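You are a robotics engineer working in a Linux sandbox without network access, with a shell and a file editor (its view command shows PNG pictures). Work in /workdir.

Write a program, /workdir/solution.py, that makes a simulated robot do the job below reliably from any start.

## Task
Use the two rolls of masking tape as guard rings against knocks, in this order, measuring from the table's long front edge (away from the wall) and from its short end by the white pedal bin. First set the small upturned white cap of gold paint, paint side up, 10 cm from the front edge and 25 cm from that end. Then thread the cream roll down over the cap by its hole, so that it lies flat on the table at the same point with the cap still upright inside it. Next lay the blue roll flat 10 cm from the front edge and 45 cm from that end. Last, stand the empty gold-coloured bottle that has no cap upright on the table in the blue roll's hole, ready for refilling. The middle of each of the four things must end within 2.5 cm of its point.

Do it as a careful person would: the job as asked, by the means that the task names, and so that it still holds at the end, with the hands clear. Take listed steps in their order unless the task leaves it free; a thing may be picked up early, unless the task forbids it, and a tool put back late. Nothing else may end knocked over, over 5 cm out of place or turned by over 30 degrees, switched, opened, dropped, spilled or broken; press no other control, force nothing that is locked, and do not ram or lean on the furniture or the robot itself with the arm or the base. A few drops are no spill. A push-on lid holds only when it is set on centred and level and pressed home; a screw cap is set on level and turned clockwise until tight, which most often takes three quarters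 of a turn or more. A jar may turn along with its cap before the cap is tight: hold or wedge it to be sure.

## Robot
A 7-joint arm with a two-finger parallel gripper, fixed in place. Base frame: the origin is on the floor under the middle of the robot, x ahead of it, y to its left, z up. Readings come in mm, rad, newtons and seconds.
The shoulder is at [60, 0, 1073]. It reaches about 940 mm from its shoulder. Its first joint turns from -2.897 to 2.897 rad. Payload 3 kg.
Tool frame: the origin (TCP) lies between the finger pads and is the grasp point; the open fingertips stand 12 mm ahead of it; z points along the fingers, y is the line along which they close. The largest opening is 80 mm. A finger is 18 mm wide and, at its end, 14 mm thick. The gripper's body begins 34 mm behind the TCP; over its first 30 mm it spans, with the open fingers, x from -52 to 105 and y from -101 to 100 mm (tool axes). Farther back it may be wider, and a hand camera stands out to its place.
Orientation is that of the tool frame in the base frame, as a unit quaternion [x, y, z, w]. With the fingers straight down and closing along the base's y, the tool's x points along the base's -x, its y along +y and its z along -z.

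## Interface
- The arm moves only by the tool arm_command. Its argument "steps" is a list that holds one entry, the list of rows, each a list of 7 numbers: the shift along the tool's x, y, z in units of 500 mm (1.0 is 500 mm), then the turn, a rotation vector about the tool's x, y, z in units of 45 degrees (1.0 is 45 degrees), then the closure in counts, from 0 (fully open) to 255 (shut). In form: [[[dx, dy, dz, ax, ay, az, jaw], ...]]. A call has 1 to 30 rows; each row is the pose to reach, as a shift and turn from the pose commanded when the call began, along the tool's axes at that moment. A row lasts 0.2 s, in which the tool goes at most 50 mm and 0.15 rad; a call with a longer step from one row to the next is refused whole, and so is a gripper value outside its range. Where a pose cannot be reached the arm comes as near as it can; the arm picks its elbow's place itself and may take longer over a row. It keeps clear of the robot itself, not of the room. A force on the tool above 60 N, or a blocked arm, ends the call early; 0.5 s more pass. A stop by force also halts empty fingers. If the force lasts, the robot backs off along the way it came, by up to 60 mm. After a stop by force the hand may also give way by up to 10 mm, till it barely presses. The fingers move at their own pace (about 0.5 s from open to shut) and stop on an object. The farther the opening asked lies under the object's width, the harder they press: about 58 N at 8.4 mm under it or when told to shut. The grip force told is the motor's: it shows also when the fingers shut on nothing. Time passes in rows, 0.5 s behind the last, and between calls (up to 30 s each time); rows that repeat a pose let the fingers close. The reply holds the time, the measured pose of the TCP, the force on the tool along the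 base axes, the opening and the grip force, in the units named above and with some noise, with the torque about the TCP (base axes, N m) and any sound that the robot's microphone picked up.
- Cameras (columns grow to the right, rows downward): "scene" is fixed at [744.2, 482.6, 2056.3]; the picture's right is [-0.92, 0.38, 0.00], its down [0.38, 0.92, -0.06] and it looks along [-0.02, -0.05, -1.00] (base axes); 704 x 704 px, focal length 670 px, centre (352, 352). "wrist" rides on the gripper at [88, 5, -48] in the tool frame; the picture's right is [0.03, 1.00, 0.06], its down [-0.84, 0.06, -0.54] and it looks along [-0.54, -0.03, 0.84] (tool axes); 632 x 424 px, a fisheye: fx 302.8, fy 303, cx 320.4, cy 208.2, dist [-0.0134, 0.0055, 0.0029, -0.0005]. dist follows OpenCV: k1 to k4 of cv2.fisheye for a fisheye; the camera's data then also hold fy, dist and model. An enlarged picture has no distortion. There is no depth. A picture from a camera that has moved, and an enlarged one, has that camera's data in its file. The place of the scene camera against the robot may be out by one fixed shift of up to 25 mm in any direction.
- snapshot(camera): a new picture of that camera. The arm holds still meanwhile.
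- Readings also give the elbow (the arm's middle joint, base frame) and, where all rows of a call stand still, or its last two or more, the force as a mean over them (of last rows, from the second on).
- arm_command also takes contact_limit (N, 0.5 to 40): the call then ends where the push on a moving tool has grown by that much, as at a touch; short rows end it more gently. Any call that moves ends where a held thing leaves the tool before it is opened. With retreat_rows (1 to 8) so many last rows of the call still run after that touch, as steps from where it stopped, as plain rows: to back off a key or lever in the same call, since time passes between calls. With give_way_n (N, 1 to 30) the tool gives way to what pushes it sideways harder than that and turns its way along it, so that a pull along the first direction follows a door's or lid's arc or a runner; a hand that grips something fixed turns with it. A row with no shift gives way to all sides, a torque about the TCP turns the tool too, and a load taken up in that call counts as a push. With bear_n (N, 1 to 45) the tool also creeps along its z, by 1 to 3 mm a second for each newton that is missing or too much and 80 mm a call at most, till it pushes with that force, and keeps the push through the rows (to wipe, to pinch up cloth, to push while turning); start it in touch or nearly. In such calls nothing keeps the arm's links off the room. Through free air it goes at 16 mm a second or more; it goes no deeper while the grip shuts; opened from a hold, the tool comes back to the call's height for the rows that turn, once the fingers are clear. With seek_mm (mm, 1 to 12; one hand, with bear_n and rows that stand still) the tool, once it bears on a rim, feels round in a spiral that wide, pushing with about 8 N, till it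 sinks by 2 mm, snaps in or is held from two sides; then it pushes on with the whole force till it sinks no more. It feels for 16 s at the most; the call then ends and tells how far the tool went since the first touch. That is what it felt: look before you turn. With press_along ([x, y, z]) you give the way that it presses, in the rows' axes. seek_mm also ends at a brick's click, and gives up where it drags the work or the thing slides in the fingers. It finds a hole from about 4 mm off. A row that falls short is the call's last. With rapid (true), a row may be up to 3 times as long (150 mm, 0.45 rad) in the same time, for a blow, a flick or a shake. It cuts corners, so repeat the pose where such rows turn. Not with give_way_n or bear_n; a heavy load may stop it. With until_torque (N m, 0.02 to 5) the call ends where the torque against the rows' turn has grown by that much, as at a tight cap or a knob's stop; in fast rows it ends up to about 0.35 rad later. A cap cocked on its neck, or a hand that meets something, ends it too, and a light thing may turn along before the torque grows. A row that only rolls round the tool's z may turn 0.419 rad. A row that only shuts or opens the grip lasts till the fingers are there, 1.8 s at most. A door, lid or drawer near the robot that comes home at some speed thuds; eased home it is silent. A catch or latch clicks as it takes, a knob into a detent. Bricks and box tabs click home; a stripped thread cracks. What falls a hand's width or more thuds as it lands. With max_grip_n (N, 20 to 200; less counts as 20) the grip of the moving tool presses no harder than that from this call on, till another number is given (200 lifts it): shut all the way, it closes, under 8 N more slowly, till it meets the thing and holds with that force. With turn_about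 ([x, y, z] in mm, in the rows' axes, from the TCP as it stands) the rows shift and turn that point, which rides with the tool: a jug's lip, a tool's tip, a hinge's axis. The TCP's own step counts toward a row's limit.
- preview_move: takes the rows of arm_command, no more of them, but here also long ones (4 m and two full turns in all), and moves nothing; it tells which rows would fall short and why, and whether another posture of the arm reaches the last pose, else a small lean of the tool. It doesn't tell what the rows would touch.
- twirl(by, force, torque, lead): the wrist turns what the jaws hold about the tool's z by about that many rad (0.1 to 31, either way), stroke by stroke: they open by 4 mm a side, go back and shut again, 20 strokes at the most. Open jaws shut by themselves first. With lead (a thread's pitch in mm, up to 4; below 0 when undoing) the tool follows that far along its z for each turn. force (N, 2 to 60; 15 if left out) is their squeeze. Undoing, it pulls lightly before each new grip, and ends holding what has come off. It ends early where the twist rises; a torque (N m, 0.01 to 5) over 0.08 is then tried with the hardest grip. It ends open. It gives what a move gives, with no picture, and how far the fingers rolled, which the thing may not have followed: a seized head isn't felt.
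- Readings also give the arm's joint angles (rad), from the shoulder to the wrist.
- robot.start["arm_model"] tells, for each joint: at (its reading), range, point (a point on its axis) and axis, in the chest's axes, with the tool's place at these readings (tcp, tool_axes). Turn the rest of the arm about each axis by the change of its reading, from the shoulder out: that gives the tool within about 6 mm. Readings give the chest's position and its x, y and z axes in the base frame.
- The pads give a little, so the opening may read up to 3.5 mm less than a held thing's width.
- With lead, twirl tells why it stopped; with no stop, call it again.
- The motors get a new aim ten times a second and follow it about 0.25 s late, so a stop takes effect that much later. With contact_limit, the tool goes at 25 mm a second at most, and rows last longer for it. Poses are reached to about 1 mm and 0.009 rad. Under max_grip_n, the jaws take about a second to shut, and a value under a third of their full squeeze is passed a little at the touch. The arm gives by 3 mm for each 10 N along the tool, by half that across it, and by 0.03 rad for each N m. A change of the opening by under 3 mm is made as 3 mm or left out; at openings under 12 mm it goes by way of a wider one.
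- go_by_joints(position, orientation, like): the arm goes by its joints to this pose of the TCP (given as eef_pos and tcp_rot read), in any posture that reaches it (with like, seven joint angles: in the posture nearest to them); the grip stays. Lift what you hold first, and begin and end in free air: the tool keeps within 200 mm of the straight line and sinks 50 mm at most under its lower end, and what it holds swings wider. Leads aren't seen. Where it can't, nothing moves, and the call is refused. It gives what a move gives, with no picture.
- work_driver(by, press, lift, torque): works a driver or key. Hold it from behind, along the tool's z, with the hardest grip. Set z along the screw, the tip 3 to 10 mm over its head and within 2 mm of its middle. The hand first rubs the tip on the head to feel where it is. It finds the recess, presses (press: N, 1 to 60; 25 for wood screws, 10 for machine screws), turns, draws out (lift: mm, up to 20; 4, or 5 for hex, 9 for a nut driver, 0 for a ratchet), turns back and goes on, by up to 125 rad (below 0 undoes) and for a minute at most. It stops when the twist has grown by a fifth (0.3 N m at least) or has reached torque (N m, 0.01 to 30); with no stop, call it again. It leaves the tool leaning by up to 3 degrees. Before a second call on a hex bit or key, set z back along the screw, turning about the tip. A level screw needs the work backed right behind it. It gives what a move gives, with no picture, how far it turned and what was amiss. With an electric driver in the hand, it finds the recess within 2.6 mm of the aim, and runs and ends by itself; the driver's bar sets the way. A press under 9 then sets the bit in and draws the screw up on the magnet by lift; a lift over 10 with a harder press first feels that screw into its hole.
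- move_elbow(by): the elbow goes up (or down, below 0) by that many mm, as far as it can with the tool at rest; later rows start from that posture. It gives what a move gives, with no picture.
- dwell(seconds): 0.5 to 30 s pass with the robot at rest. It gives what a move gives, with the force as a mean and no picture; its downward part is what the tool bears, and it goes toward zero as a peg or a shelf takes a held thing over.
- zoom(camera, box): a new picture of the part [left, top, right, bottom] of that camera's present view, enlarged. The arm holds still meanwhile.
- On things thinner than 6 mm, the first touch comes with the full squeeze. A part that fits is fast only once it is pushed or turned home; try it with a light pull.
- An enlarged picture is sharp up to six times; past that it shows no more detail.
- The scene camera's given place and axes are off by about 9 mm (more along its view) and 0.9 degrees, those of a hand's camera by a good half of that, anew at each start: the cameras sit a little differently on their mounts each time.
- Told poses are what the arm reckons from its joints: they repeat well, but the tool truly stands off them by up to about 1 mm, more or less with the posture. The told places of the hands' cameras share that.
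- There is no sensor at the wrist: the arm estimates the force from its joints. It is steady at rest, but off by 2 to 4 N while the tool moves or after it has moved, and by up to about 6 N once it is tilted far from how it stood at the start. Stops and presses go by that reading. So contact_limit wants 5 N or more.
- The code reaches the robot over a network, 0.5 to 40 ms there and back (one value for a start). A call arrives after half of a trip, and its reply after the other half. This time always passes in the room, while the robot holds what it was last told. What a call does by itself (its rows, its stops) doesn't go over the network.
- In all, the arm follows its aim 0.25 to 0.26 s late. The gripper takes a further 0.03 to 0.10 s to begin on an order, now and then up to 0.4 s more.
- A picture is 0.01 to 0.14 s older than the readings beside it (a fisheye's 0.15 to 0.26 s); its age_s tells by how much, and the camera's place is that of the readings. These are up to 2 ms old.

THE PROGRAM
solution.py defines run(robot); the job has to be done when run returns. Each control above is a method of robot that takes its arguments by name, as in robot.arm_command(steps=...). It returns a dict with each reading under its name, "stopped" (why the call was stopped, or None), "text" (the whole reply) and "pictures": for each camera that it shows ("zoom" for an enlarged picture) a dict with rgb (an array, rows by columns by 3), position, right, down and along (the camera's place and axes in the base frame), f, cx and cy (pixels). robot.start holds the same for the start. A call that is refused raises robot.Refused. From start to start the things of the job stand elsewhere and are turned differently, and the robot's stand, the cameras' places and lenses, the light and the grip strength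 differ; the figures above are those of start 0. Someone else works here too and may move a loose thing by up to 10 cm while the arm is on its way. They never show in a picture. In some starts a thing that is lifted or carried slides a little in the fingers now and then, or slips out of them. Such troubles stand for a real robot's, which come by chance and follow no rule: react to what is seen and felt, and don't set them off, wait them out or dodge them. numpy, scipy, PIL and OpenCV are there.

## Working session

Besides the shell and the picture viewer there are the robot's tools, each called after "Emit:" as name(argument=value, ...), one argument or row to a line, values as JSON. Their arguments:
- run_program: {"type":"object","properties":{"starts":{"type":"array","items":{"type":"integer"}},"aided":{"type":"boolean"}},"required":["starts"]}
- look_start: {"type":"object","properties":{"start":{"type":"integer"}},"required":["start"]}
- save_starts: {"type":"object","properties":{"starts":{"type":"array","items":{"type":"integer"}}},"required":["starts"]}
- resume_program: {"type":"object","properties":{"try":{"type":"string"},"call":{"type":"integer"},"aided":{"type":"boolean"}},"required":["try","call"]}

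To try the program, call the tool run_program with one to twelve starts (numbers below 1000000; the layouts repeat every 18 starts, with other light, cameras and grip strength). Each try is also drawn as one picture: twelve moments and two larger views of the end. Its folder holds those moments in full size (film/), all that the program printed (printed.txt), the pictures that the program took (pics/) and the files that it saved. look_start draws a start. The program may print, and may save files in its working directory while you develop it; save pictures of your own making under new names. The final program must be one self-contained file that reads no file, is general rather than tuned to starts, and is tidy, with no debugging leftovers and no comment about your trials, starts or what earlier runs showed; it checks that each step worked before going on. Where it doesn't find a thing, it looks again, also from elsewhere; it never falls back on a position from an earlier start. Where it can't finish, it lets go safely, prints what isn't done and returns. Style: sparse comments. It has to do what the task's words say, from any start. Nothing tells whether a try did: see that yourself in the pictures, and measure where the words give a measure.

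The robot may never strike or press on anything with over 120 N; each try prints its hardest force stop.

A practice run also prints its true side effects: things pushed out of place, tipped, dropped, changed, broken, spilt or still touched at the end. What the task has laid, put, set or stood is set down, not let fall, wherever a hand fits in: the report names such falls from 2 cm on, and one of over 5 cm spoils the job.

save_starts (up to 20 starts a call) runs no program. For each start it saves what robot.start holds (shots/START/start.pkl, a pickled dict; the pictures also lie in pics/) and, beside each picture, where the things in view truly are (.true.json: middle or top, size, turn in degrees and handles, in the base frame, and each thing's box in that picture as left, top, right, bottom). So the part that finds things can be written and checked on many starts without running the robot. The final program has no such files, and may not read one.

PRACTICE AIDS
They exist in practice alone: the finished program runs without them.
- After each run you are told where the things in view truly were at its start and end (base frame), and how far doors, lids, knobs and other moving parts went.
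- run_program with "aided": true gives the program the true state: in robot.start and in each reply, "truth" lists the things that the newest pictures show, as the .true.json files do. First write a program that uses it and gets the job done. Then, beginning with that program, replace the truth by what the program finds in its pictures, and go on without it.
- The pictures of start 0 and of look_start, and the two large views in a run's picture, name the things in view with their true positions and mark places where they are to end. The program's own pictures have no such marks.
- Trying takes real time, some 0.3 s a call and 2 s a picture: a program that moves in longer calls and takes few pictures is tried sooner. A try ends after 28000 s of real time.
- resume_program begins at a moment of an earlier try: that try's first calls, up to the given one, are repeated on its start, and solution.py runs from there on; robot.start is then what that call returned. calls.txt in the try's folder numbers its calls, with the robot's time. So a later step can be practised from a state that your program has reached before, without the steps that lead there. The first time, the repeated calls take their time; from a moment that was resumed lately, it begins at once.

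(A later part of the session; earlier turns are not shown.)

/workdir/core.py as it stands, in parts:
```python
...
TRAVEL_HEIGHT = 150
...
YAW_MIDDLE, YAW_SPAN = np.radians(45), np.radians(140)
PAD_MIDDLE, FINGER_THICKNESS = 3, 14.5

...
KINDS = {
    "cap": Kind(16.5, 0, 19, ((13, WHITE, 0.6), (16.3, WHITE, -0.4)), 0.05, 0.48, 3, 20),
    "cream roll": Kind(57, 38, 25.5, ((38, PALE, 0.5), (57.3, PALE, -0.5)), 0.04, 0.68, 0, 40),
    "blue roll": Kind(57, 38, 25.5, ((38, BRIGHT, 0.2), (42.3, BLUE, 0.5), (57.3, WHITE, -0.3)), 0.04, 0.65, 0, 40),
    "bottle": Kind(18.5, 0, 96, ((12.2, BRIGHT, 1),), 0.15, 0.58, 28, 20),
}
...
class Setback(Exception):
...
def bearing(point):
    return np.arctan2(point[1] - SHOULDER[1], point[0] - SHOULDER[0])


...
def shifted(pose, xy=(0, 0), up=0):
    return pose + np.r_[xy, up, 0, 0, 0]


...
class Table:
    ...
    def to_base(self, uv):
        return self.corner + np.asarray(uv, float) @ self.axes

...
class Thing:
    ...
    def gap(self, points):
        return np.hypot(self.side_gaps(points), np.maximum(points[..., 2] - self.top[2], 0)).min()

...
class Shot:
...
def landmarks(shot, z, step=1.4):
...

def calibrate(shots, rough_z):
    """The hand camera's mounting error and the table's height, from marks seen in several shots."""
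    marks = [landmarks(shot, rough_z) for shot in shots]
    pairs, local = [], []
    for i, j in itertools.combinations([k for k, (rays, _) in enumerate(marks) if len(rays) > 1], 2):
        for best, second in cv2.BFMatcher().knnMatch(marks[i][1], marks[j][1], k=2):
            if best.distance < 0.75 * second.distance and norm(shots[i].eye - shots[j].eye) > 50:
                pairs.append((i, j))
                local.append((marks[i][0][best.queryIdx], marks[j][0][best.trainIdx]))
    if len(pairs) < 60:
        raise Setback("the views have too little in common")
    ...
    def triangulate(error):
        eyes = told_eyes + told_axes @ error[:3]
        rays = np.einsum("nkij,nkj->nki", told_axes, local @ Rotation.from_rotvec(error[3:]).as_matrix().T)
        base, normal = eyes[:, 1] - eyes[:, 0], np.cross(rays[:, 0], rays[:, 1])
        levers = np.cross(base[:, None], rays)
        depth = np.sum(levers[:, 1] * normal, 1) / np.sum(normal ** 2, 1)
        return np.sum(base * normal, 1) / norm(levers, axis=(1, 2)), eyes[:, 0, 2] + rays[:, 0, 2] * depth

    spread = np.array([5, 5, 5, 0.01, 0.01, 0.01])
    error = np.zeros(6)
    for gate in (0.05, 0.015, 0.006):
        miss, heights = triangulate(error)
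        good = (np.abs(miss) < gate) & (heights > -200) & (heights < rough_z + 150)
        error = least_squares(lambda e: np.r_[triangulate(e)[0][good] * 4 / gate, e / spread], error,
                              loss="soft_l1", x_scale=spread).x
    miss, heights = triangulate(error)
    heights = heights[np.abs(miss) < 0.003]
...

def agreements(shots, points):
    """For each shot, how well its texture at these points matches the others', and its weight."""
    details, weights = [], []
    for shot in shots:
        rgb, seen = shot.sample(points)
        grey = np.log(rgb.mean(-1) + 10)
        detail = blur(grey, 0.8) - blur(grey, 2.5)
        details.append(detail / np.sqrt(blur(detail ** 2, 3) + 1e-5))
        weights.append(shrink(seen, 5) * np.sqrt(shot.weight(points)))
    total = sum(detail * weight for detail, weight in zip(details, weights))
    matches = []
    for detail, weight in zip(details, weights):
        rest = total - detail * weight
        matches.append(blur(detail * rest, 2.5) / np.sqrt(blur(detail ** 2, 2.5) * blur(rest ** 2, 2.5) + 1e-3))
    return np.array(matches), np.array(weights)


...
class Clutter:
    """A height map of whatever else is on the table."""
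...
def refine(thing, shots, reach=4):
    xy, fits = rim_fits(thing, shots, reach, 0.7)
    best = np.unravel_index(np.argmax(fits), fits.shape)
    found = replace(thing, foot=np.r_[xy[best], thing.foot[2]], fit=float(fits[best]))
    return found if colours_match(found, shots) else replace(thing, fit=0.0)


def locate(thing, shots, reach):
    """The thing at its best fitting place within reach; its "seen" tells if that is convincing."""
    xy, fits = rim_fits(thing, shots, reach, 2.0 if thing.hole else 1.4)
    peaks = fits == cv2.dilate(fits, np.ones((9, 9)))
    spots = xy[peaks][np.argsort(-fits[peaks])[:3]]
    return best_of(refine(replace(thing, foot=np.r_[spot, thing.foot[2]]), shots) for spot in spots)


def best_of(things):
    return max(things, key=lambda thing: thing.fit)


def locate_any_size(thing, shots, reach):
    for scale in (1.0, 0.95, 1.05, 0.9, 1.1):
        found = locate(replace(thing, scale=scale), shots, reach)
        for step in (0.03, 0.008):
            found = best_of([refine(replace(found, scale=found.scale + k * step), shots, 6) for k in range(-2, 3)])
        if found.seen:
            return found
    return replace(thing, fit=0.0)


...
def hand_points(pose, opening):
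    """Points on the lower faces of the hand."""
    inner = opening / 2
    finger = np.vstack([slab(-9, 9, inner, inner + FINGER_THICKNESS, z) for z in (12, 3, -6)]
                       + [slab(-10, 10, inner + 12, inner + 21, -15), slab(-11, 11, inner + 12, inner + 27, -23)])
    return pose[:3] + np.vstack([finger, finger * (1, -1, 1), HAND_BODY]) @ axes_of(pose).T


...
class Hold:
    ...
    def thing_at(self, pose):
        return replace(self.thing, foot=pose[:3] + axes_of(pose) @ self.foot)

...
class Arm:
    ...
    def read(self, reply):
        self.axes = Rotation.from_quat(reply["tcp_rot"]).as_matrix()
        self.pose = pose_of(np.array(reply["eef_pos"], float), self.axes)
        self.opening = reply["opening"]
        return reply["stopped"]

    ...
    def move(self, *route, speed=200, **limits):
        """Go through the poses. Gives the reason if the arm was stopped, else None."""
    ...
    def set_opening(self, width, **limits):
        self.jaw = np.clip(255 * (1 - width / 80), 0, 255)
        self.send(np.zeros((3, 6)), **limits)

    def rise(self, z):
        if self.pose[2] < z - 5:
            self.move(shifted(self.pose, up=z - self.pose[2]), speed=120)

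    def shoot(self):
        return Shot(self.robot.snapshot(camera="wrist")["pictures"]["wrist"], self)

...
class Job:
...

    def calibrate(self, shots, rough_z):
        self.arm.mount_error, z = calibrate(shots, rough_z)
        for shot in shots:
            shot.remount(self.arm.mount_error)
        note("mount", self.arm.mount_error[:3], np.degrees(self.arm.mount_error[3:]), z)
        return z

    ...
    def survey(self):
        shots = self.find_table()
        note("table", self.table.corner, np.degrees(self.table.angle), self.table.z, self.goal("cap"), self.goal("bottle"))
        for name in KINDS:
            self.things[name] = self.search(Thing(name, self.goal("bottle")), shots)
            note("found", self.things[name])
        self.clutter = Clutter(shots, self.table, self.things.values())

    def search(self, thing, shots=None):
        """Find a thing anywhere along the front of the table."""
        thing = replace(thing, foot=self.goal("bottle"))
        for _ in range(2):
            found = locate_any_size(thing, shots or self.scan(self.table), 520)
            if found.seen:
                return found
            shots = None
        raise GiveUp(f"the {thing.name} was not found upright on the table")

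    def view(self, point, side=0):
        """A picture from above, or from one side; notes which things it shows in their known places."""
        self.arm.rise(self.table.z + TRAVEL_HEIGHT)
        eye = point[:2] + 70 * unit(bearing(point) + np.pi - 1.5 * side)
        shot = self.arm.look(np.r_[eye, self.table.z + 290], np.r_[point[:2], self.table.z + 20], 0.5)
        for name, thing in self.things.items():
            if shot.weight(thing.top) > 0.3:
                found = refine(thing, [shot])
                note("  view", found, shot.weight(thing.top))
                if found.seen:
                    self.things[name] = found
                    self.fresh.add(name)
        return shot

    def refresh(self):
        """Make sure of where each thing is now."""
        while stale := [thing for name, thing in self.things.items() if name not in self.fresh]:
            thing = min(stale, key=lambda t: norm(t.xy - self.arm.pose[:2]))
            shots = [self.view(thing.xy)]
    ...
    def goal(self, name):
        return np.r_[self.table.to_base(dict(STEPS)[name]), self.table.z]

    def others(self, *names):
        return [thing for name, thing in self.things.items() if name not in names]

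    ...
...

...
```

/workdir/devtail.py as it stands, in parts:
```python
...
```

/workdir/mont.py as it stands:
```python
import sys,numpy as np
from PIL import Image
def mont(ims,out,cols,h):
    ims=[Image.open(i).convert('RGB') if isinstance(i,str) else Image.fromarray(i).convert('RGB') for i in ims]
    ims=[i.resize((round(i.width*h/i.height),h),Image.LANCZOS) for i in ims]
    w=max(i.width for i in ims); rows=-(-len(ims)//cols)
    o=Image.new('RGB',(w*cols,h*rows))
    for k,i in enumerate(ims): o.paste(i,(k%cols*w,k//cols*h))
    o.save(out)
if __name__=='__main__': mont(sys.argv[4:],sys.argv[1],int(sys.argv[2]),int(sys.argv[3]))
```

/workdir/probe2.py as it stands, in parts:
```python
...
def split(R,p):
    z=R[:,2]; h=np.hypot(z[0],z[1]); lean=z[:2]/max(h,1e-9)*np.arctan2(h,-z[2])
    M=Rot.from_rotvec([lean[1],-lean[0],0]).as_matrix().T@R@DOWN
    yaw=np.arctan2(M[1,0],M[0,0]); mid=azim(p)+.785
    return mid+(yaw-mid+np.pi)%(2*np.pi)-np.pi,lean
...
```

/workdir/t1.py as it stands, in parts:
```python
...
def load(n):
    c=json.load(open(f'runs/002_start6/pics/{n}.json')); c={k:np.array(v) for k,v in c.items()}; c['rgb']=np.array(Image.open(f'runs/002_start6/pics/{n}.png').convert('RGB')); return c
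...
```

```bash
                if best_grasp(thing, foot, self.others(name, *blockers), self.clutter) is not None:
                    return self.next_move(blockers[0], self.parking_place(self.things[blockers[0]]), (*waiting, name))
        raise GiveUp(f"the hand has no way to move the {name}")

    def approach(self, name, grasp):
        """Come down over the thing, looking on the way. Gives the grasp for where it is seen last."""
        arm = self.arm
        travel = max(self.table.z + TRAVEL_HEIGHT, self.things[name].top[2] + 90)
        for z in (travel, self.things[name].top[2] + 45):
            thing = self.things[name]
            if stopped := arm.move(shifted(grasp, up=z - grasp[2])):
                raise Setback(stopped)
            shot = arm.shoot()
            found = locate(thing, [shot], 12)
            note("  close", found, found.xy - thing.xy)
            if not found.seen or norm(found.xy - thing.xy) > 6:
                raise Setback("it is not where it was")
            self.things[name], grasp = found, shifted(grasp, found.xy - thing.xy)
            for other in self.others(name):
                found = locate(other, [shot], 120)
                if found.seen and norm(found.xy - other.xy) > 12 and shot.weight(found.top) > 0.5:
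                    note("  moved", found)
                    raise Setback(f"the {other.name} has moved")
        return grasp

    def gripping(self):
        return abs(self.arm.opening - self.hold.thing.width + 1) < 5

    def pick(self, name, grasp):
        arm = self.arm
        grasp = self.approach(name, grasp)
        thing = self.things[name]
        arm.set_opening(open_to_take(thing))
        arm.move(grasp, speed=25, contact_limit=7)
        note("  at grasp", arm.pose - grasp, arm.opening)
        if norm(arm.pose[:3] - grasp[:3]) > 4:
            raise Setback("the fingers met something on the way down")
        arm.set_opening(0, max_grip_n=thing.kind.grip_force)
        self.hold = Hold(thing, arm.pose)
        note("  gripped", arm.opening, thing.width)
        if not self.gripping():
            self.let_go()
            raise Setback("the fingers did not close on it properly")

    def carry(self, foot):
        """Bring the held thing over foot. Gives the pose in which it will stand there."""
        arm, hold = self.arm, self.hold
        others = self.others(hold.thing.name)
        _, release = best_release(hold, arm.pose, foot, others, self.clutter)
        if release is None:
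            raise Setback("there is no room to set it down")
        start = shifted(arm.pose, up=release[2] - arm.pose[2])
        route = carry_route(hold, start, release, others, self.clutter)
        note("  route", route[0] - start, release)
        for poses, speed in ((route[:1], 50), (route[1:], 100)):
            stopped = arm.move(*poses, speed=speed)
            note("  carried", stopped, arm.opening)
            if not self.gripping():
                raise Setback("it slipped")
            if stopped:
                raise Setback(stopped)
        expected = hold.thing_at(arm.pose)
        found = locate(expected, [arm.shoot()], 20)
        note("  in hand", found, (found.foot - expected.foot) @ arm.axes)
        return release

    def set_down(self, release):
        arm = self.arm
        arm.move(shifted(release, up=10), speed=25, contact_limit=7) or arm.move(shifted(release, up=-3), speed=8, contact_limit=6)
        note("  touch", arm.pose - release)

    def let_go(self):
        thing = self.hold.thing_at(self.arm.pose)
        self.things[thing.name] = replace(thing, foot=np.r_[thing.xy, self.table.z])
        self.hold = None
        if self.arm.opening > 5:
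            self.arm.set_opening(max(open_to_leave(thing), self.arm.opening + 6))
        self.arm.move(shifted(self.arm.pose, up=45), speed=50)

    def withdraw(self):
        if self.hold:
            if self.arm.opening > 5:
                self.set_down(shifted(self.arm.pose, up=self.table.z - self.hold.thing_at(self.arm.pose).foot[2]))
            self.let_go()
        if self.table:
            self.arm.rise(self.table.z + TRAVEL_HEIGHT)
        self.arm.set_opening(80)
        self.fresh.clear()

    def work(self):
        self.survey()
        for _ in range(24):
            self.refresh()
            if not self.remaining():
                return
            name = self.remaining()[0]
            name, grasp, foot = self.next_move(name, self.destination(name))
            note("MOVE", name, grasp, foot)
            try:
                self.pick(name, grasp)
                self.set_down(self.carry(foot))
                self.let_go()
            except Setback as setback:
                print(f"Starting again with the {name}: {setback}.")
            self.withdraw()
        raise GiveUp("too many attempts")


def run(robot):
    job = Job(robot)
    try:
        job.work()
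        print("Done: the cap stands in the cream roll and the bottle in the blue roll, each at its point.")
    except (GiveUp, robot.Refused) as reason:
        job.withdraw()
        print(f"Stopped: {reason}. Not done: {', '.join(job.remaining())}.")
EOF
cat > devtail.py <<'EOF'


# ---- development wrapper
import pickle, time, json, traceback
np.set_printoptions(precision=2, suppress=True, linewidth=200)
_T0 = time.process_time()
_N = [0]
def _f(a):
    if isinstance(a, Thing): return f"{a.name} {a.foot} s={a.scale:.3f} fit={a.fit:.2f}"
    if isinstance(a, (float, np.floating)): return f"{a:.2f}"
    return str(a)
_LOG = []
def note(*a):
    _LOG.append(f"[{_N[0]} {time.process_time()-_T0:.0f}] " + " ".join(_f(x) for x in a))
_print = print
def print(*a):
    note("PRINT", *a); _print(*a)
class _Rec:
    def __init__(s, r): s.r = r; s.start = r.start; s.Refused = r.Refused; s.calls = []
    def __getattr__(s, k):
        def f(**kw):
            o = getattr(s.r, k)(**kw); _N[0] += 1; s.calls.append((k, kw, o))
            if o.get("stopped"): note("STOP", o["stopped"], o.get("wrist_force"))
            for key in o:
                if "sound" in key or "hear" in key: note("SOUND", o[key])
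            return o
        return f
_run, _init, _J = run, Job.__init__, []
def _i(s, r): _J.append(s); _init(s, r)
Job.__init__ = _i
def run(robot):
    rec = _Rec(robot)
    try:
        _run(rec)
    except Exception:
        note(traceback.format_exc()); raise
    finally:
        j = _J[0]
        if j.table:
            for n, t in j.things.items(): note("END", t, "uv", j.table.from_base(t.xy))
        open("log.txt", "w").write("\n".join(_LOG) + "\n")
        pickle.dump(dict(start=robot.start, calls=rec.calls), open("rec.pkl", "wb"))
EOF
cat core.py devtail.py > solution.py; python3 -c "import solution"; df -h . | tail -1; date
```

```text
/dev/vda        252G  1.8G   80G   3% /
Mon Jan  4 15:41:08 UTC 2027
```

Emit:
run_program(
  starts=[0],
  aided=true,
)

```text
start 0: the program ran to its end; ended at 207 s after 122 calls; force stops 0; side effects: none; picture: runs/004_start0/film.png
truly, at the start (base frame, mm): upturned cap of gold paint middle [448.0, 531.0, 767.0], turned -178.0 degrees; bare front strip top [855.0, 471.0, 758.0], turned 3.0 degrees; masking tape middle [296.0, 513.0, 771.0], turned 91.0 degrees; masking tape middle [738.0, 466.0, 771.0], turned -120.0 degrees; empty uncapped paint bottle middle [613.0, 551.0, 806.0], turned 102.0 degrees; wooden stir stick middle [236.0, 601.0, 759.0], turned 17.0 degrees; stubby yellow brush middle [223.0, 678.0, 764.0], turned -5.0 degrees
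truly, at the end (base frame, mm): upturned cap of gold paint middle [327.0, 419.0, 767.0], turned 167.0 degrees; bare front strip top [855.0, 471.0, 758.0], turned 3.0 degrees; masking tape middle [326.0, 410.0, 771.0], turned 89.0 degrees; masking tape middle [529.0, 427.0, 771.0], turned -118.0 degrees; empty uncapped paint bottle middle [529.0, 428.0, 806.0], turned 103.0 degrees; turntable plate middle [468.0, 703.0, 801.0], turned to 0.0 degrees (shut 0.0, open 360.0); turntable stand middle [468.0, 703.0, 775.0], turned 5.0 degrees; white mixing cup middle [647.0, 699.0, 774.0], turned -11.0 degrees; wooden stir stick middle [236.0, 601.0, 759.0], turned 17.0 degrees; gold paint bottle cap middle [597.0, 847.0, 850.0], turned 56.0 degrees; stubby yellow brush middle [223.0, 678.0, 764.0], turned -5.0 degrees; blue mixing cup middle [369.0, 802.0, 774.0], turned -42.0 degrees; fine black brush middle [233.0, 716.0, 761.0], turned 2.0 degrees; gold paint bottle middle [597.0, 847.0, 806.0], turned 56.0 degrees
truly, parts that move: turntable plate turns from 0 (shut) to 360 (open) degrees: 0 at the start, 0 to 0 on the way, 0 at the end
Starting again with the blue roll: it slipped.
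Done: the cap stands in the cream roll and the bottle in the blue roll, each at its point.
```

```bash
cd /workdir; cat $(ls -d runs/*_start0 | tail -1)/log.txt
```

```text
[0 1] hint blue roll [752.  466.7 760. ] s=1.020 fit=0.95
[12 3] mount [-1.84 -3.76 12.46] [-0.15  0.02  0.6 ] 756.51
[24 6] mount [-1.88 -5.62 14.78] [-0.19  0.03  0.59] 755.18
[24 6] edges 4.10 9.01 1.10 3.50 -2.50
[24 6] table [ 84.53 303.58] 3.10 755.18 [328.76 416.95 755.18] [528.47 427.76 755.18]
[24 7] found cap [449.37 529.26 755.18] s=0.992 fit=0.71
[24 9] found cream roll [296.47 511.76 755.18] s=1.000 fit=0.94
[24 10] found blue roll [738.47 465.06 755.18] s=0.992 fit=0.90
[24 11] found bottle [614.57 551.66 755.18] s=0.978 fit=0.82
[26 15]   view cap [451.47 530.66 755.18] s=0.992 fit=0.92 0.44
[26 15]   view blue roll [738.47 465.76 755.18] s=0.992 fit=0.97 0.82
[26 15]   view bottle [614.57 552.36 755.18] s=0.978 fit=0.91 0.78
[28 15]   view cap [448.67 529.96 755.18] s=0.992 fit=0.88 0.55
[28 15]   view cream roll [296.47 512.46 755.18] s=1.000 fit=0.97 1.00
[28 16] grasp cost cap 19.55
[28 16] MOVE cap [448.67 529.96 770.68   2.51   0.     0.  ] [328.76 416.95 755.18]
[30 16]   close cap [447.97 529.96 755.18] s=0.992 fit=0.96 [-0.7  0. ]
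[32 16]   close cap [449.37 528.56 755.18] s=0.992 fit=0.94 [ 1.4 -1.4]
[34 16]   at grasp [-0.47 -0.06 -0.28  0.   -0.   -0.  ] 53.00
[35 16]   gripped 31.60 32.74
[35 16]   route [ 0.  0. 25.  0.  0.  0.] [328.35 416.88 770.5    2.25  -0.     0.  ]
[36 16]   carried None 31.60
[37 16]   carried None 31.60
[38 17]   in hand cap [324.9  412.19 779.08] s=0.992 fit=0.26 [ 1.65  5.79 -0.03]
[40 17] STOP stopped in row 10: the force on the tool changed by as much as was asked; the commanded pose now lies on the row's line, as far along as the tool got [1.0, -1.0, 0.4]
[40 17]   touch [-0.55  0.22  0.2  -0.    0.   -0.  ]
[46 17]   view cap [327.58 418.56 755.18] s=0.992 fit=0.94 1.00
[46 17]   view cream roll [295.77 511.06 755.18] s=1.000 fit=0.96 0.77
[48 17]   view cap [327.58 418.56 755.18] s=0.992 fit=0.00 0.52
[48 17]   view cream roll [298.57 513.86 755.18] s=1.000 fit=0.44 0.40
[48 17]   view blue roll [737.77 466.46 755.18] s=0.992 fit=0.97 0.50
[48 17]   view bottle [613.87 552.36 755.18] s=0.978 fit=0.91 1.00
[48 18] grasp cost cream roll 33.42
[48 18] MOVE cream roll [275.87 467.93 770.68   2.71   0.     0.  ] [327.58 418.56 755.18]
[50 18]   close cream roll [295.77 513.06 755.18] s=1.000 fit=0.96 [0. 2.]
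[52 18]   close cream roll [295.07 510.46 755.18] s=1.000 fit=0.82 [-0.7 -2.6]
[54 18]   at grasp [ 0.33 -0.43 -0.58 -0.   -0.    0.  ] 40.60
[55 18]   gripped 18.70 19.00
[55 18]   route [ 0.    0.   33.89  0.    0.    0.  ] [304.32 366.92 770.2    2.71  -0.     0.  ]
[56 18]   carried None 18.70
[57 18]   carried None 18.70
[58 18]   in hand cream roll [325.26 405.66 788.74] s=1.000 fit=0.30 [ 3.4   4.26 -0.01]
[60 18] STOP stopped in row 8: the force on the tool changed by as much as was asked; the commanded pose now lies on the row's line, as far along as the tool got [0.4, 0.1, 0.0]
[60 18]   touch [ 0.48  0.48  0.2  -0.    0.    0.  ]
[66 18]   view cap [327.58 418.56 755.18] s=0.992 fit=0.92 1.00
[66 18]   view cream roll [325.87 409.68 755.18] s=1.000 fit=0.98 1.00
[68 18]   view cap [327.58 418.56 755.18] s=0.992 fit=0.00 0.46
[68 18]   view cream roll [327.27 412.48 755.18] s=1.000 fit=0.12 0.44
[68 18]   view blue roll [736.37 465.76 755.18] s=0.992 fit=0.97 0.56
[68 18]   view bottle [613.17 551.66 755.18] s=0.978 fit=0.92 1.00
[68 19] grasp cost blue roll 5.01
[68 19] MOVE blue roll [702.79 432.71 770.68   2.35   0.     0.  ] [528.47 427.76 755.18]
[70 19]   close blue roll [737.07 465.06 755.18] s=0.992 fit=0.98 [ 0.7 -0.7]
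[72 19]   close blue roll [737.77 463.76 755.18] s=0.992 fit=0.96 [ 0.7 -1.3]
[74 19]   at grasp [-0.29 -0.51  0.22 -0.    0.    0.  ] 38.60
[75 19]   gripped 16.40 18.85
[75 19]   route [ 0.  0. 25.  0.  0.  0.] [494.4  394.2  770.8    2.35  -0.     0.  ]
[76 19]   carried None 16.40
[77 19] STOP stopped in row 13: the held thing left the tool; the commanded pose is now the measured one [1.8, -0.6, 0.3]
[77 19]   carried stopped in row 13: the held thing left the tool; the commanded pose is now the measured one 0.40
[77 19] PRINT Starting again with the blue roll: it slipped.
[82 19]   view cap [329.68 417.86 755.18] s=0.992 fit=0.96 0.73
[82 19]   view cream roll [327.97 408.98 755.18] s=1.000 fit=0.97 0.75
[82 19]   view blue roll [528.42 426.89 755.18] s=0.992 fit=0.00 1.00
[82 19]   view bottle [613.87 550.96 755.18] s=0.978 fit=0.87 0.47
[84 19]   view cap [328.98 418.56 755.18] s=0.992 fit=0.95 0.42
[84 19]   view cream roll [327.27 409.68 755.18] s=1.000 fit=0.96 0.42
[84 19]   view blue roll [528.42 426.89 755.18] s=0.992 fit=0.00 1.00
[84 19]   view bottle [612.47 551.66 755.18] s=0.978 fit=0.92 0.56
[86 20]   view cap [328.28 418.56 755.18] s=0.992 fit=0.95 0.79
[86 20]   view cream roll [326.57 409.68 755.18] s=1.000 fit=0.97 0.79
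[86 20]   view blue roll [528.42 426.89 755.18] s=0.992 fit=0.00 1.00
[86 20]   view bottle [613.17 550.26 755.18] s=0.978 fit=0.92 0.78
[86 20] refound blue roll [563.72 432.19 755.18] s=0.992 fit=0.97
[86 20] grasp cost blue roll 2.53
[86 20] MOVE blue roll [610.21 424.51 770.68   1.41   0.     0.  ] [528.47 427.76 755.18]
[88 21]   close blue roll [564.42 434.19 755.18] s=0.992 fit=0.98 [0.7 2. ]
[90 21]   close blue roll [564.42 432.19 755.18] s=0.992 fit=0.97 [ 0. -2.]
[92 21]   at grasp [ 0.29 -0.21  0.22 -0.   -0.    0.  ] 39.00
[93 21]   gripped 17.20 18.85
[93 21]   route [ 0.  0. 25.  0.  0.  0.] [575.25 419.88 771.     1.41   0.     0.  ]
[94 21]   carried None 17.20
[95 21]   carried None 17.20
[96 21]   in hand blue roll [532.32 422.49 780.39] s=0.992 fit=0.34 [ 4.09 -4.03 -0.01]
[98 21] STOP stopped in row 9: the force on the tool changed by as much as was asked; the commanded pose now lies on the row's line, as far along as the tool got [0.5, 0.4, -1.9]
[98 21]   touch [ 0.35  0.32 -0.2  -0.   -0.    0.  ]
[104 21]   view cap [328.98 419.26 755.18] s=0.992 fit=0.96 0.73
[104 21]   view cream roll [327.27 410.38 755.18] s=1.000 fit=0.97 0.75
[104 21]   view blue roll [529.52 426.69 755.18] s=0.992 fit=0.98 1.00
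[104 21]   view bottle [613.87 552.36 755.18] s=0.978 fit=0.88 0.48
[104 22] grasp cost bottle 10.53
[104 22] MOVE bottle [613.87 552.36 819.07   1.48   0.     0.  ] [528.47 427.76 755.18]
[106 22]   close bottle [612.47 551.66 755.18] s=0.978 fit=0.88 [-1.4 -0.7]
[108 22]   close bottle [612.47 551.66 755.18] s=0.978 fit=0.86 [0. 0.]
[110 22]   at grasp [ 0.43 -0.16  0.53 -0.    0.01  0.  ] 55.80
[111 22]   gripped 35.90 36.19
[111 22]   route [ 0.   0.  40.3  0.   0.   0. ] [529.02 427.5  819.7    1.48   0.     0.  ]
[112 22]   carried None 35.90
[113 22]   carried None 35.90
[114 23]   in hand bottle [508.98 408.15 796.09] s=0.978 fit=0.00 [21.27 17.78  0.05]
[116 23]   touch [ 0.38  0.7   0.1  -0.    0.01  0.  ]
[122 23]   view cap [328.98 419.26 755.18] s=0.992 fit=0.96 0.73
[122 23]   view cream roll [327.27 409.68 755.18] s=1.000 fit=0.97 0.75
[122 23]   view blue roll [529.52 426.69 755.18] s=0.992 fit=0.95 1.00
[122 23]   view bottle [529.9  427.91 755.18] s=0.978 fit=0.86 1.00
[122 23] PRINT Done: the cap stands in the cream roll and the bottle in the blue roll, each at its point.
[122 23] END cap [328.98 419.26 755.18] s=0.992 fit=0.96 uv [250.35 102.3 ]
[122 23] END cream roll [327.27 409.68 755.18] s=1.000 fit=0.97 uv [248.12  92.83]
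[122 23] END blue roll [529.52 426.69 755.18] s=0.992 fit=0.95 uv [450.99  98.87]
[122 23] END bottle [529.9  427.91 755.18] s=0.978 fit=0.86 uv [451.44 100.07]
```

```bash
cd /workdir; cat > pic.py <<'EOF'
import sys,pickle,glob
from mont import mont
def rec(n):
    d=sorted(glob.glob(f'runs/*_start{n}'))[-1] if n.isdigit() else glob.glob(f'runs/{n}')[0]
    return pickle.load(open(d+'/rec.pkl','rb'))
if __name__=='__main__':
    cols,h=int(sys.argv[1]),int(sys.argv[2]); ims=[]
    for a in sys.argv[3:]:
        n,ks=a.split(':'); R=rec(n)
        ims+=[list(R['calls'][int(k)-1][2]['pictures'].values())[0]['rgb'] for k in ks.split(',')]
    mont(ims,'v/a.png',cols,h)
EOF
python3 pic.py 3 360 0:38,58,96,114,52,108; du -sh runs/004_start0
```

```text
48M	runs/004_start0
```

View /workdir/v/a.png

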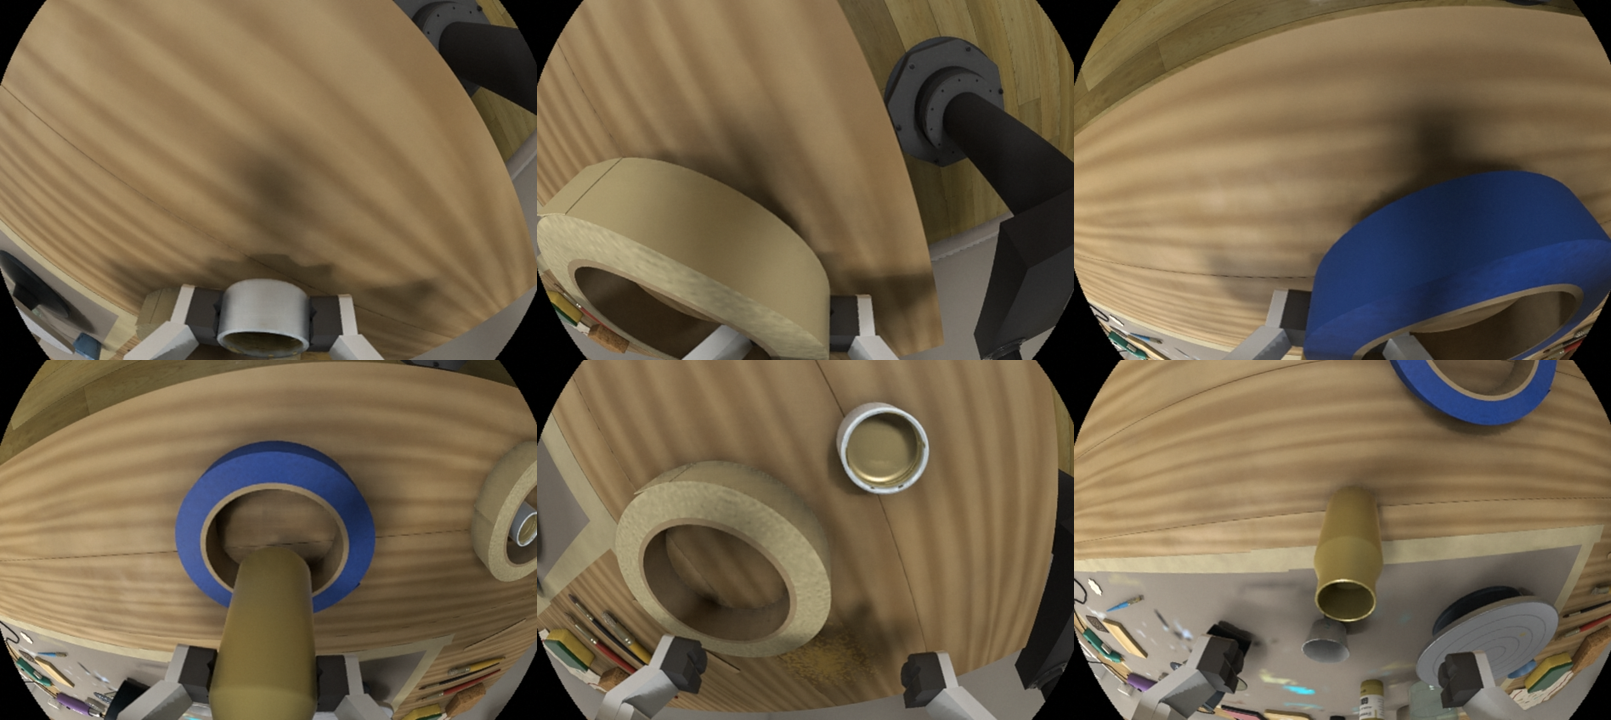

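```bash
cd /workdir; python3 - <<'EOF'
s=open('core.py').read()
s=s.replace('''def calibrate(shots, rough_z):
    """The hand camera's mounting error and the table's height, from marks seen in several shots."""
    marks = [landmarks(shot, rough_z) for shot in shots]''','''def calibrate(shots, z, touched):
    """The hand camera's mounting error and the table's height, from marks seen in several shots.

    z is the table's height: exact if it was touched, else only rough.
    """
    marks = [landmarks(shot, z) for shot in shots]''')
a=s.index("    spread = np.array([5, 5, 5"); b=s.index("def agreements")
s=s[:a]+'''    def solve(start, good, gate, on_table=None):
        def residuals(error):
            miss, heights = triangulate(error)
            off_table = 0 if on_table is None else heights[on_table].mean() - z
            return np.r_[miss[good] * 4 / gate, error / spread, np.full(100, off_table)]

        return least_squares(residuals, start, loss="soft_l1", x_scale=spread).x

    spread = np.array([5, 5, 8, 0.01, 0.01, 0.01])
    error = np.zeros(6)
    miss, heights = triangulate(error)
    for gate in (0.06, 0.015, 0.006):
        good = (np.abs(miss) < gate) & (heights > -200) & (heights < z + 150)
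        error = solve(error, good, gate)
        miss, heights = triangulate(error)
    on_table = max((good & (np.abs(heights - level) < 4) for level in z + np.arange(-60, 61)), key=np.sum)
    if on_table.sum() < 20:
        raise Setback("no table top is in view")
    if touched:
        return solve(error, good, gate, on_table), z
    return error, np.median(heights[on_table])


'''+s[b:]
s=s.replace('''    def calibrate(self, shots, rough_z):
        self.arm.mount_error, z = calibrate(shots, rough_z)''','''    def calibrate(self, shots, z, touched=False):
        self.arm.mount_error, z = calibrate(shots, z, touched)''')
s=s.replace('''        self.clutter = Clutter(shots, self.table, self.things.values())
''','''        self.clutter = Clutter(shots, self.table, self.things.values())
        surveyed = list(self.things.values())
        self.refresh()
        z = self.touch_table()
        note("touched", z, z - self.table.z)
        if abs(z - self.table.z) < 6:
            self.table.z = self.calibrate(shots, z, touched=True)
            for thing in surveyed:
                measured = resize(replace(thing, foot=np.r_[thing.xy, z]), shots)
                self.things[thing.name] = replace(measured, foot=np.r_[self.things[thing.name].xy, z])
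                note("sized", measured)

    def touch_table(self):
        """The table's height, felt with the fingertips on a bare spot."""
        def cost(pose):
            points = hand_points(pose, 30)
            room = min(thing.gap(points) for thing in self.others())
            return self.clutter.cost(points) - min(room, 60) + 0.03 * norm(pose[:3] - self.goal("cap"))

        spots = [self.table.to_base(uv) for uv in itertools.product(range(150, 600, 30), (50, 80, 110, 140))]
        poses = [np.r_[xy, self.table.z + FINGERTIP, bearing(xy) + turn, 0, 0] for xy in spots for turn in (0, 0.8, 1.6)]
        pose = min(filter(reachable, poses), key=cost)
        self.arm.move(shifted(pose, up=TRAVEL_HEIGHT), shifted(pose, up=70))
        self.arm.set_opening(30)
        self.lower(pose, 8)
        z = self.arm.pose[2] - FINGERTIP
        self.arm.rise(self.table.z + TRAVEL_HEIGHT)
        self.arm.set_opening(80)
        return z
''')
s=s.replace("PAD_MIDDLE, FINGER_THICKNESS = 3, 14.5","PAD_MIDDLE, FINGERTIP, FINGER_THICKNESS = 3, 12, 14.5")
s=s.replace('''def locate_any_size(thing, shots, reach):
    for scale in (1.0, 0.95, 1.05, 0.9, 1.1):
        found = locate(replace(thing, scale=scale), shots, reach)
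        for step in (0.03, 0.008):
            found = best_of([refine(replace(found, scale=found.scale + k * step), shots, 6) for k in range(-2, 3)])
''','''def resize(thing, shots):
    for step in (0.03, 0.008):
        thing = best_of([refine(replace(thing, scale=thing.scale + k * step), shots, 6) for k in (0, -1, 1, -2, 2)])
    return thing


def locate_any_size(thing, shots, reach):
    for scale in (1.0, 0.95, 1.05, 0.9, 1.1):
        found = resize(locate(replace(thing, scale=scale), shots, reach), shots)
''')
a=s.index("    def set_down"); b=s.index("    def let_go")
s=s[:a]+'''    def lower(self, pose, beyond=3):
        """Down towards pose and a little beyond, until something is touched."""
        if not self.arm.move(shifted(pose, up=10), speed=25, contact_limit=7):
            self.arm.move(shifted(pose, up=-beyond), speed=8, contact_limit=6)
        note("  touch", self.arm.pose - pose)

'''+s[b:]
s=s.replace("self.set_down(","self.lower(")
s=s.replace('''        expected = hold.thing_at(arm.pose)
        found = locate(expected, [arm.shoot()], 20)
        note("  in hand", found, (found.foot - expected.foot) @ arm.axes)
''','''        arm.shoot()
''')
open('core.py','w').write(s)
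s=open('devtail.py').read()
s=s.replace('''            for key in o:
''','''            _truth(o)
            for key in o:
''')
s=s.replace('''class _Rec:''','''_LAST = {}
def _truth(o):
    for t in o.get("truth") or []:
        if "centre" not in t: continue
        c = np.array(t["centre"]); n = t["name"]
        if n == "masking tape":
            if "cream roll" not in _LAST: n = "cream roll"
            elif "blue roll" not in _LAST: n = "blue roll"
            else:
                both = [x for x in o["truth"] if x["name"] == n]
                held = _J and _J[0].hold and _J[0].hold.thing.name
                if len(both) == 2: n = ("cream roll", "blue roll")[both[1] is t]
                elif held and "roll" in held and "eef_pos" in o and norm(c - o["eef_pos"]) < 90: n = held
                else: n = min(("cream roll", "blue roll"), key=lambda k: norm(_LAST[k][0] - c))
        n = "cap" if "upturned" in n else "bottle" if "empty" in n else n
        old = _LAST.get(n); tilt = t.get("tilt", 0)
        if old is None and n in KINDS or old is not None and (norm(old[0] - c) > 1.8 or abs(old[1] - tilt) > 1):
            rel = ""
            if "eef_pos" in o: rel = (c - o["eef_pos"]) @ Rotation.from_quat(o["tcp_rot"]).as_matrix()
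            note("    TRUE", n, c, "tilt", tilt, "tool", rel, (t["size"], t["foot_top_z"]) if old is None else "")
        _LAST[n] = c, tilt
class _Rec:''')
s=s.replace("    rec = _Rec(robot)\n","    rec = _Rec(robot); _truth(robot.start)\n")
open('devtail.py','w').write(s)
EOF
cat core.py devtail.py > solution.py; python3 -c "import solution"
```

```text
(no output)
```

Emit:
run_program(
  starts=[1,4,5,7,8,13],
  aided=true,
)

```text
start 1: the program ran to its end; ended at 205 s after 114 calls; force stops 0; side effects: none; picture: runs/005_start1/film.png
truly, at the start (base frame, mm): upturned cap of gold paint middle [356.0, 549.0, 766.0], turned -144.0 degrees; bare front strip top [781.0, 441.0, 756.0], turned 3.0 degrees; masking tape middle [81.0, 472.0, 769.0], turned 78.0 degrees; masking tape middle [477.0, 419.0, 769.0], turned -171.0 degrees; empty uncapped paint bottle middle [689.0, 533.0, 804.0], turned -21.0 degrees
truly, at the end (base frame, mm): upturned cap of gold paint middle [252.0, 387.0, 765.0], turned -114.0 degrees; bare front strip top [781.0, 441.0, 756.0], turned 3.0 degrees; masking tape middle [258.0, 394.0, 769.0], turned 92.0 degrees; masking tape middle [453.0, 398.0, 769.0], turned -171.0 degrees; empty uncapped paint bottle middle [453.0, 399.0, 804.0], turned -21.0 degrees; turntable plate middle [388.0, 665.0, 799.0], turned to 0.0 degrees (shut 0.0, open 360.0); turntable stand middle [388.0, 665.0, 773.0], turned 0.0 degrees; white mixing cup middle [580.0, 650.0, 773.0], turned 21.0 degrees; stubby yellow brush middle [168.0, 633.0, 762.0], turned 18.0 degrees; gold paint bottle cap middle [521.0, 796.0, 848.0], turned 43.0 degrees; gold paint bottle middle [521.0, 796.0, 804.0], turned 43.0 degrees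; wooden stir stick middle [93.0, 588.0, 757.0], turned -7.0 degrees; rinse jar middle [446.0, 826.0, 801.0], turned 56.0 degrees; fine black brush middle [136.0, 686.0, 759.0], turned 2.0 degrees; blue mixing cup middle [355.0, 815.0, 773.0], turned 23.0 degrees
truly, parts that move: turntable plate turns from 0 (shut) to 360 (open) degrees: 0 at the start, 0 to 0 on the way, 0 at the end
Done: the cap stands in the cream roll and the bottle in the blue roll, each at its point.

start 4: the program ran to its end; ended at 202 s after 110 calls; force stops 0; side effects: none; picture: runs/005_start4/film.png
truly, at the start (base frame, mm): upturned cap of gold paint middle [469.0, 530.0, 775.0], turned -80.0 degrees; bare front strip top [796.0, 479.0, 766.0], turned 3.0 degrees; masking tape middle [158.0, 556.0, 779.0], turned -7.0 degrees; masking tape middle [668.0, 519.0, 779.0], turned -35.0 degrees; empty uncapped paint bottle middle [530.0, 553.0, 814.0], turned -29.0 degrees
truly, at the end (base frame, mm): upturned cap of gold paint middle [267.0, 427.0, 775.0], turned -64.0 degrees; bare front strip top [796.0, 479.0, 766.0], turned 3.0 degrees; masking tape middle [274.0, 422.0, 779.0], turned -6.0 degrees; masking tape middle [465.0, 438.0, 779.0], turned -35.0 degrees; empty uncapped paint bottle middle [466.0, 435.0, 814.0], turned -29.0 degrees; turntable plate middle [404.0, 709.0, 809.0], turned to 0.0 degrees (shut 0.0, open 360.0); white mixing cup middle [561.0, 660.0, 782.0], turned 16.0 degrees; turntable stand middle [404.0, 709.0, 783.0], turned 49.0 degrees; wooden stir stick middle [193.0, 642.0, 767.0], turned 2.0 degrees; gold paint bottle cap middle [539.0, 837.0, 858.0], turned 16.0 degrees; stubby yellow brush middle [132.0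, 651.0, 772.0], turned 16.0 degrees; rinse jar middle [450.0, 846.0, 811.0], turned 2.0 degrees; gold paint bottle middle [539.0, 837.0, 814.0], turned 16.0 degrees
truly, parts that move: turntable plate turns from 0 (shut) to 360 (open) degrees: 0 at the start, 0 to 0 on the way, 0 at the end
Done: the cap stands in the cream roll and the bottle in the blue roll, each at its point.

start 5: the program ran to its end; ended at 210 s after 116 calls; force stops 0; side effects: none; picture: runs/005_start5/film.png
truly, at the start (base frame, mm): upturned cap of gold paint middle [620.0, 351.0, 767.0], turned -44.0 degrees; bare front strip top [903.0, 419.0, 758.0], turned -2.0 degrees; masking tape middle [270.0, 502.0, 771.0], turned -162.0 degrees; masking tape middle [834.0, 435.0, 771.0], turned -63.0 degrees; empty uncapped paint bottle middle [567.0, 542.0, 806.0], turned 23.0 degrees; stubby yellow brush middle [241.0, 646.0, 764.0], turned -8.0 degrees; wooden stir stick middle [298.0, 602.0, 759.0], turned -21.0 degrees; fine black brush middle [282.0, 692.0, 761.0], turned -6.0 degrees; wide red brush middle [300.0, 752.0, 763.0], turned -6.0 degrees; sanding block middle [234.0, 870.0, 773.0], turned 129.0 degrees
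truly, at the end (base frame, mm): upturned cap of gold paint middle [370.0, 410.0, 767.0], turned -44.0 degrees; bare front strip top [903.0, 419.0, 758.0], turned -2.0 degrees; masking tape middle [377.0, 402.0, 771.0], turned -162.0 degrees; masking tape middle [574.0, 402.0, 771.0], turned -67.0 degrees; empty uncapped paint bottle middle [571.0, 403.0, 806.0], turned 23.0 degrees; turntable plate middle [532.0, 668.0, 800.0], turned to 0.0 degrees (shut 0.0, open 360.0); turntable stand middle [532.0, 668.0, 775.0], turned 38.0 degrees; white mixing cup middle [699.0, 691.0, 774.0], turned 31.0 degrees; wooden stir stick middle [298.0, 602.0, 759.0], turned -21.0 degrees; gold paint bottle cap middle [681.0, 811.0, 850.0], turned 64.0 degrees; blue mixing cup middle [462.0, 788.0, 774.0], turned 26.0 degrees; fine black brush middle [282.0, 692.0, 761.0], turned -6.0 degrees; stubby yellow brush middle [241.0, 646.0, 764.0], turned -8.0 degrees; gold paint bottle middle [681.0, 811.0, 806.0], turned 64.0 degrees
truly, parts that move: turntable plate turns from 0 (shut) to 360 (open) degrees: 0 at the start, 0 to 0 on the way, 0 at the end
Done: the cap stands in the cream roll and the bottle in the blue roll, each at its point.

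start 7: the program ran to its end; ended at 197 s after 112 calls; force stops 0; side effects: none; picture: runs/005_start7/film.png
truly, at the start (base frame, mm): upturned cap of gold paint middle [400.0, 426.0, 761.0], turned -154.0 degrees; bare front strip top [828.0, 466.0, 752.0], turned 4.0 degrees; masking tape middle [170.0, 494.0, 764.0], turned 53.0 degrees; masking tape middle [511.0, 484.0, 764.0], turned 120.0 degrees; empty uncapped paint bottle middle [740.0, 555.0, 799.0], turned -139.0 degrees; turntable plate middle [447.0, 688.0, 794.0], turned to -0.0 degrees (shut 0.0, open 360.0); turntable stand middle [447.0, 688.0, 769.0], turned 21.0 degrees; wooden stir stick middle [184.0, 580.0, 752.0], turned -15.0 degrees
truly, at the end (base frame, mm): upturned cap of gold paint middle [301.0, 402.0, 761.0], turned -109.0 degrees; bare front strip top [828.0, 466.0, 752.0], turned 4.0 degrees; masking tape middle [309.0, 395.0, 764.0], turned 54.0 degrees; masking tape middle [501.0, 417.0, 764.0], turned 105.0 degrees; empty uncapped paint bottle middle [501.0, 416.0, 799.0], turned -139.0 degrees; turntable plate middle [447.0, 688.0, 794.0], turned to -0.0 degrees (shut 0.0, open 360.0); turntable stand middle [447.0, 688.0, 769.0], turned 21.0 degrees; white mixing cup middle [615.0, 700.0, 768.0], turned -6.0 degrees; wooden stir stick middle [184.0, 580.0, 752.0], turned -15.0 degrees; gold paint bottle cap middle [553.0, 816.0, 844.0], turned 22.0 degrees; gold paint bottle middle [553.0, 816.0, 800.0], turned 22.0 degrees; fine black brush middle [196.0, 694.0, 754.0], turned -10.0 degrees
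truly, parts that move: turntable plate turns from 0 (shut) to 360 (open) degrees: -0 at the start, -0 to -0 on the way, -0 at the end
Done: the cap stands in the cream roll and the bottle in the blue roll, each at its point.

start 8: the program ran to its end; ended at 216 s after 124 calls; force stops 0; side effects: none; picture: runs/005_start8/film.png
truly, at the start (base frame, mm): upturned cap of gold paint middle [750.0, -138.0, 777.0], turned 132.0 degrees; bare front strip top [900.0, -413.0, 767.0], turned -51.0 degrees; masking tape middle [560.0, 177.0, 780.0], turned 60.0 degrees; masking tape middle [865.0, -240.0, 780.0], turned -160.0 degrees; empty uncapped paint bottle middle [754.0, -67.0, 815.0], turned -45.0 degrees
truly, at the end (base frame, mm): upturned cap of gold paint middle [551.0, -13.0, 777.0], turned 132.0 degrees; bare front strip top [900.0, -413.0, 767.0], turned -51.0 degrees; masking tape middle [545.0, -6.0, 780.0], turned 61.0 degrees; masking tape middle [675.0, -171.0, 780.0], turned -162.0 degrees; empty uncapped paint bottle middle [674.0, -171.0, 815.0], turned -45.0 degrees; turntable plate middle [864.0, 32.0, 810.0], turned to -0.0 degrees (shut 0.0, open 360.0); turntable stand middle [864.0, 32.0, 784.0], turned -29.0 degrees; wooden stir stick middle [647.0, 134.0, 768.0], turned -100.0 degrees; stubby yellow brush middle [717.0, 175.0, 774.0], turned -72.0 degrees; white mixing cup middle [996.0, -71.0, 784.0], turned -81.0 degrees; gold paint bottle cap middle [1041.0, 1.0, 859.0], turned -55.0 degrees; gold paint bottle middle [1041.0, 1.0, 815.0], turned -55.0 degrees; fine black brush middle [726.0, 254.0, 770.0], turned -52.0 degrees; wide red brush middle [789.0, 243.0, 772.0], turned -47.0 degrees
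truly, parts that move: turntable plate turns from 0 (shut) to 360 (open) degrees: -0 at the start, -0 to -0 on the way, -0 at the end
Starting again with the cream roll: it is not where it was.
Done: the cap stands in the cream roll and the bottle in the blue roll, each at its point.

start 13: the program ran to its end; ended at 335 s after 252 calls; force stops 0; side effects: none; picture: runs/005_start13/film.png
truly, at the start (base frame, mm): upturned cap of gold paint middle [359.0, 472.0, 769.0], turned -43.0 degrees; bare front strip top [782.0, 520.0, 759.0], turned 5.0 degrees; masking tape middle [247.0, 552.0, 772.0], turned 31.0 degrees; masking tape middle [788.0, 516.0, 772.0], turned 168.0 degrees; empty uncapped paint bottle middle [349.0, 581.0, 807.0], turned 52.0 degrees
truly, at the end (base frame, mm): upturned cap of gold paint middle [253.0, 453.0, 769.0], turned -43.0 degrees; bare front strip top [782.0, 520.0, 759.0], turned 5.0 degrees; masking tape middle [260.0, 448.0, 772.0], turned 106.0 degrees; masking tape middle [452.0, 469.0, 772.0], turned 169.0 degrees; empty uncapped paint bottle middle [453.0, 470.0, 807.0], turned 52.0 degrees; white mixing cup middle [502.0, 690.0, 776.0], turned 61.0 degrees; turntable plate middle [382.0, 743.0, 802.0], turned to -0.0 degrees (shut 0.0, open 360.0); turntable stand middle [382.0, 743.0, 777.0], turned 47.0 degrees; gold paint bottle cap middle [498.0, 868.0, 852.0], turned 1.0 degrees; stubby yellow brush middle [132.0, 687.0, 766.0], turned 10.0 degrees; blue mixing cup middle [333.0, 843.0, 776.0], turned 28.0 degrees; gold paint bottle middle [498.0, 868.0, 808.0], turned 1.0 degrees; wooden stir stick middle [87.0, 609.0, 760.0], turned -1.0 degrees
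truly, parts that move: turntable plate turns from 0 (shut) to 360 (open) degrees: -0 at the start, -0 to -0 on the way, -0 at the end
Starting again with the bottle: it is not where it was.
Starting again with the bottle: it is not where it was.
Starting again with the bottle: it is not where it was.
Starting again with the bottle: it is not where it was.
Starting again with the bottle: it is not where it was.
Starting again with the bottle: it is not where it was.
Starting again with the bottle: it is not where it was.
Starting again with the bottle: it is not where it was.
Starting again with the bottle: it is not where it was.
Starting again with the bottle: it is not where it was.
Starting again with the bottle: it is not where it was.
Starting again with the bottle: it is not where it was.
Starting again with the bottle: it is not where it was.
Starting again with the bottle: it is not where it was.
Starting again with the bottle: it is not where it was.
Starting again with the bottle: it is not where it was.
Starting again with the bottle: it is not where it was.
Done: the cap stands in the cream roll and the bottle in the blue roll, each at its point.
```

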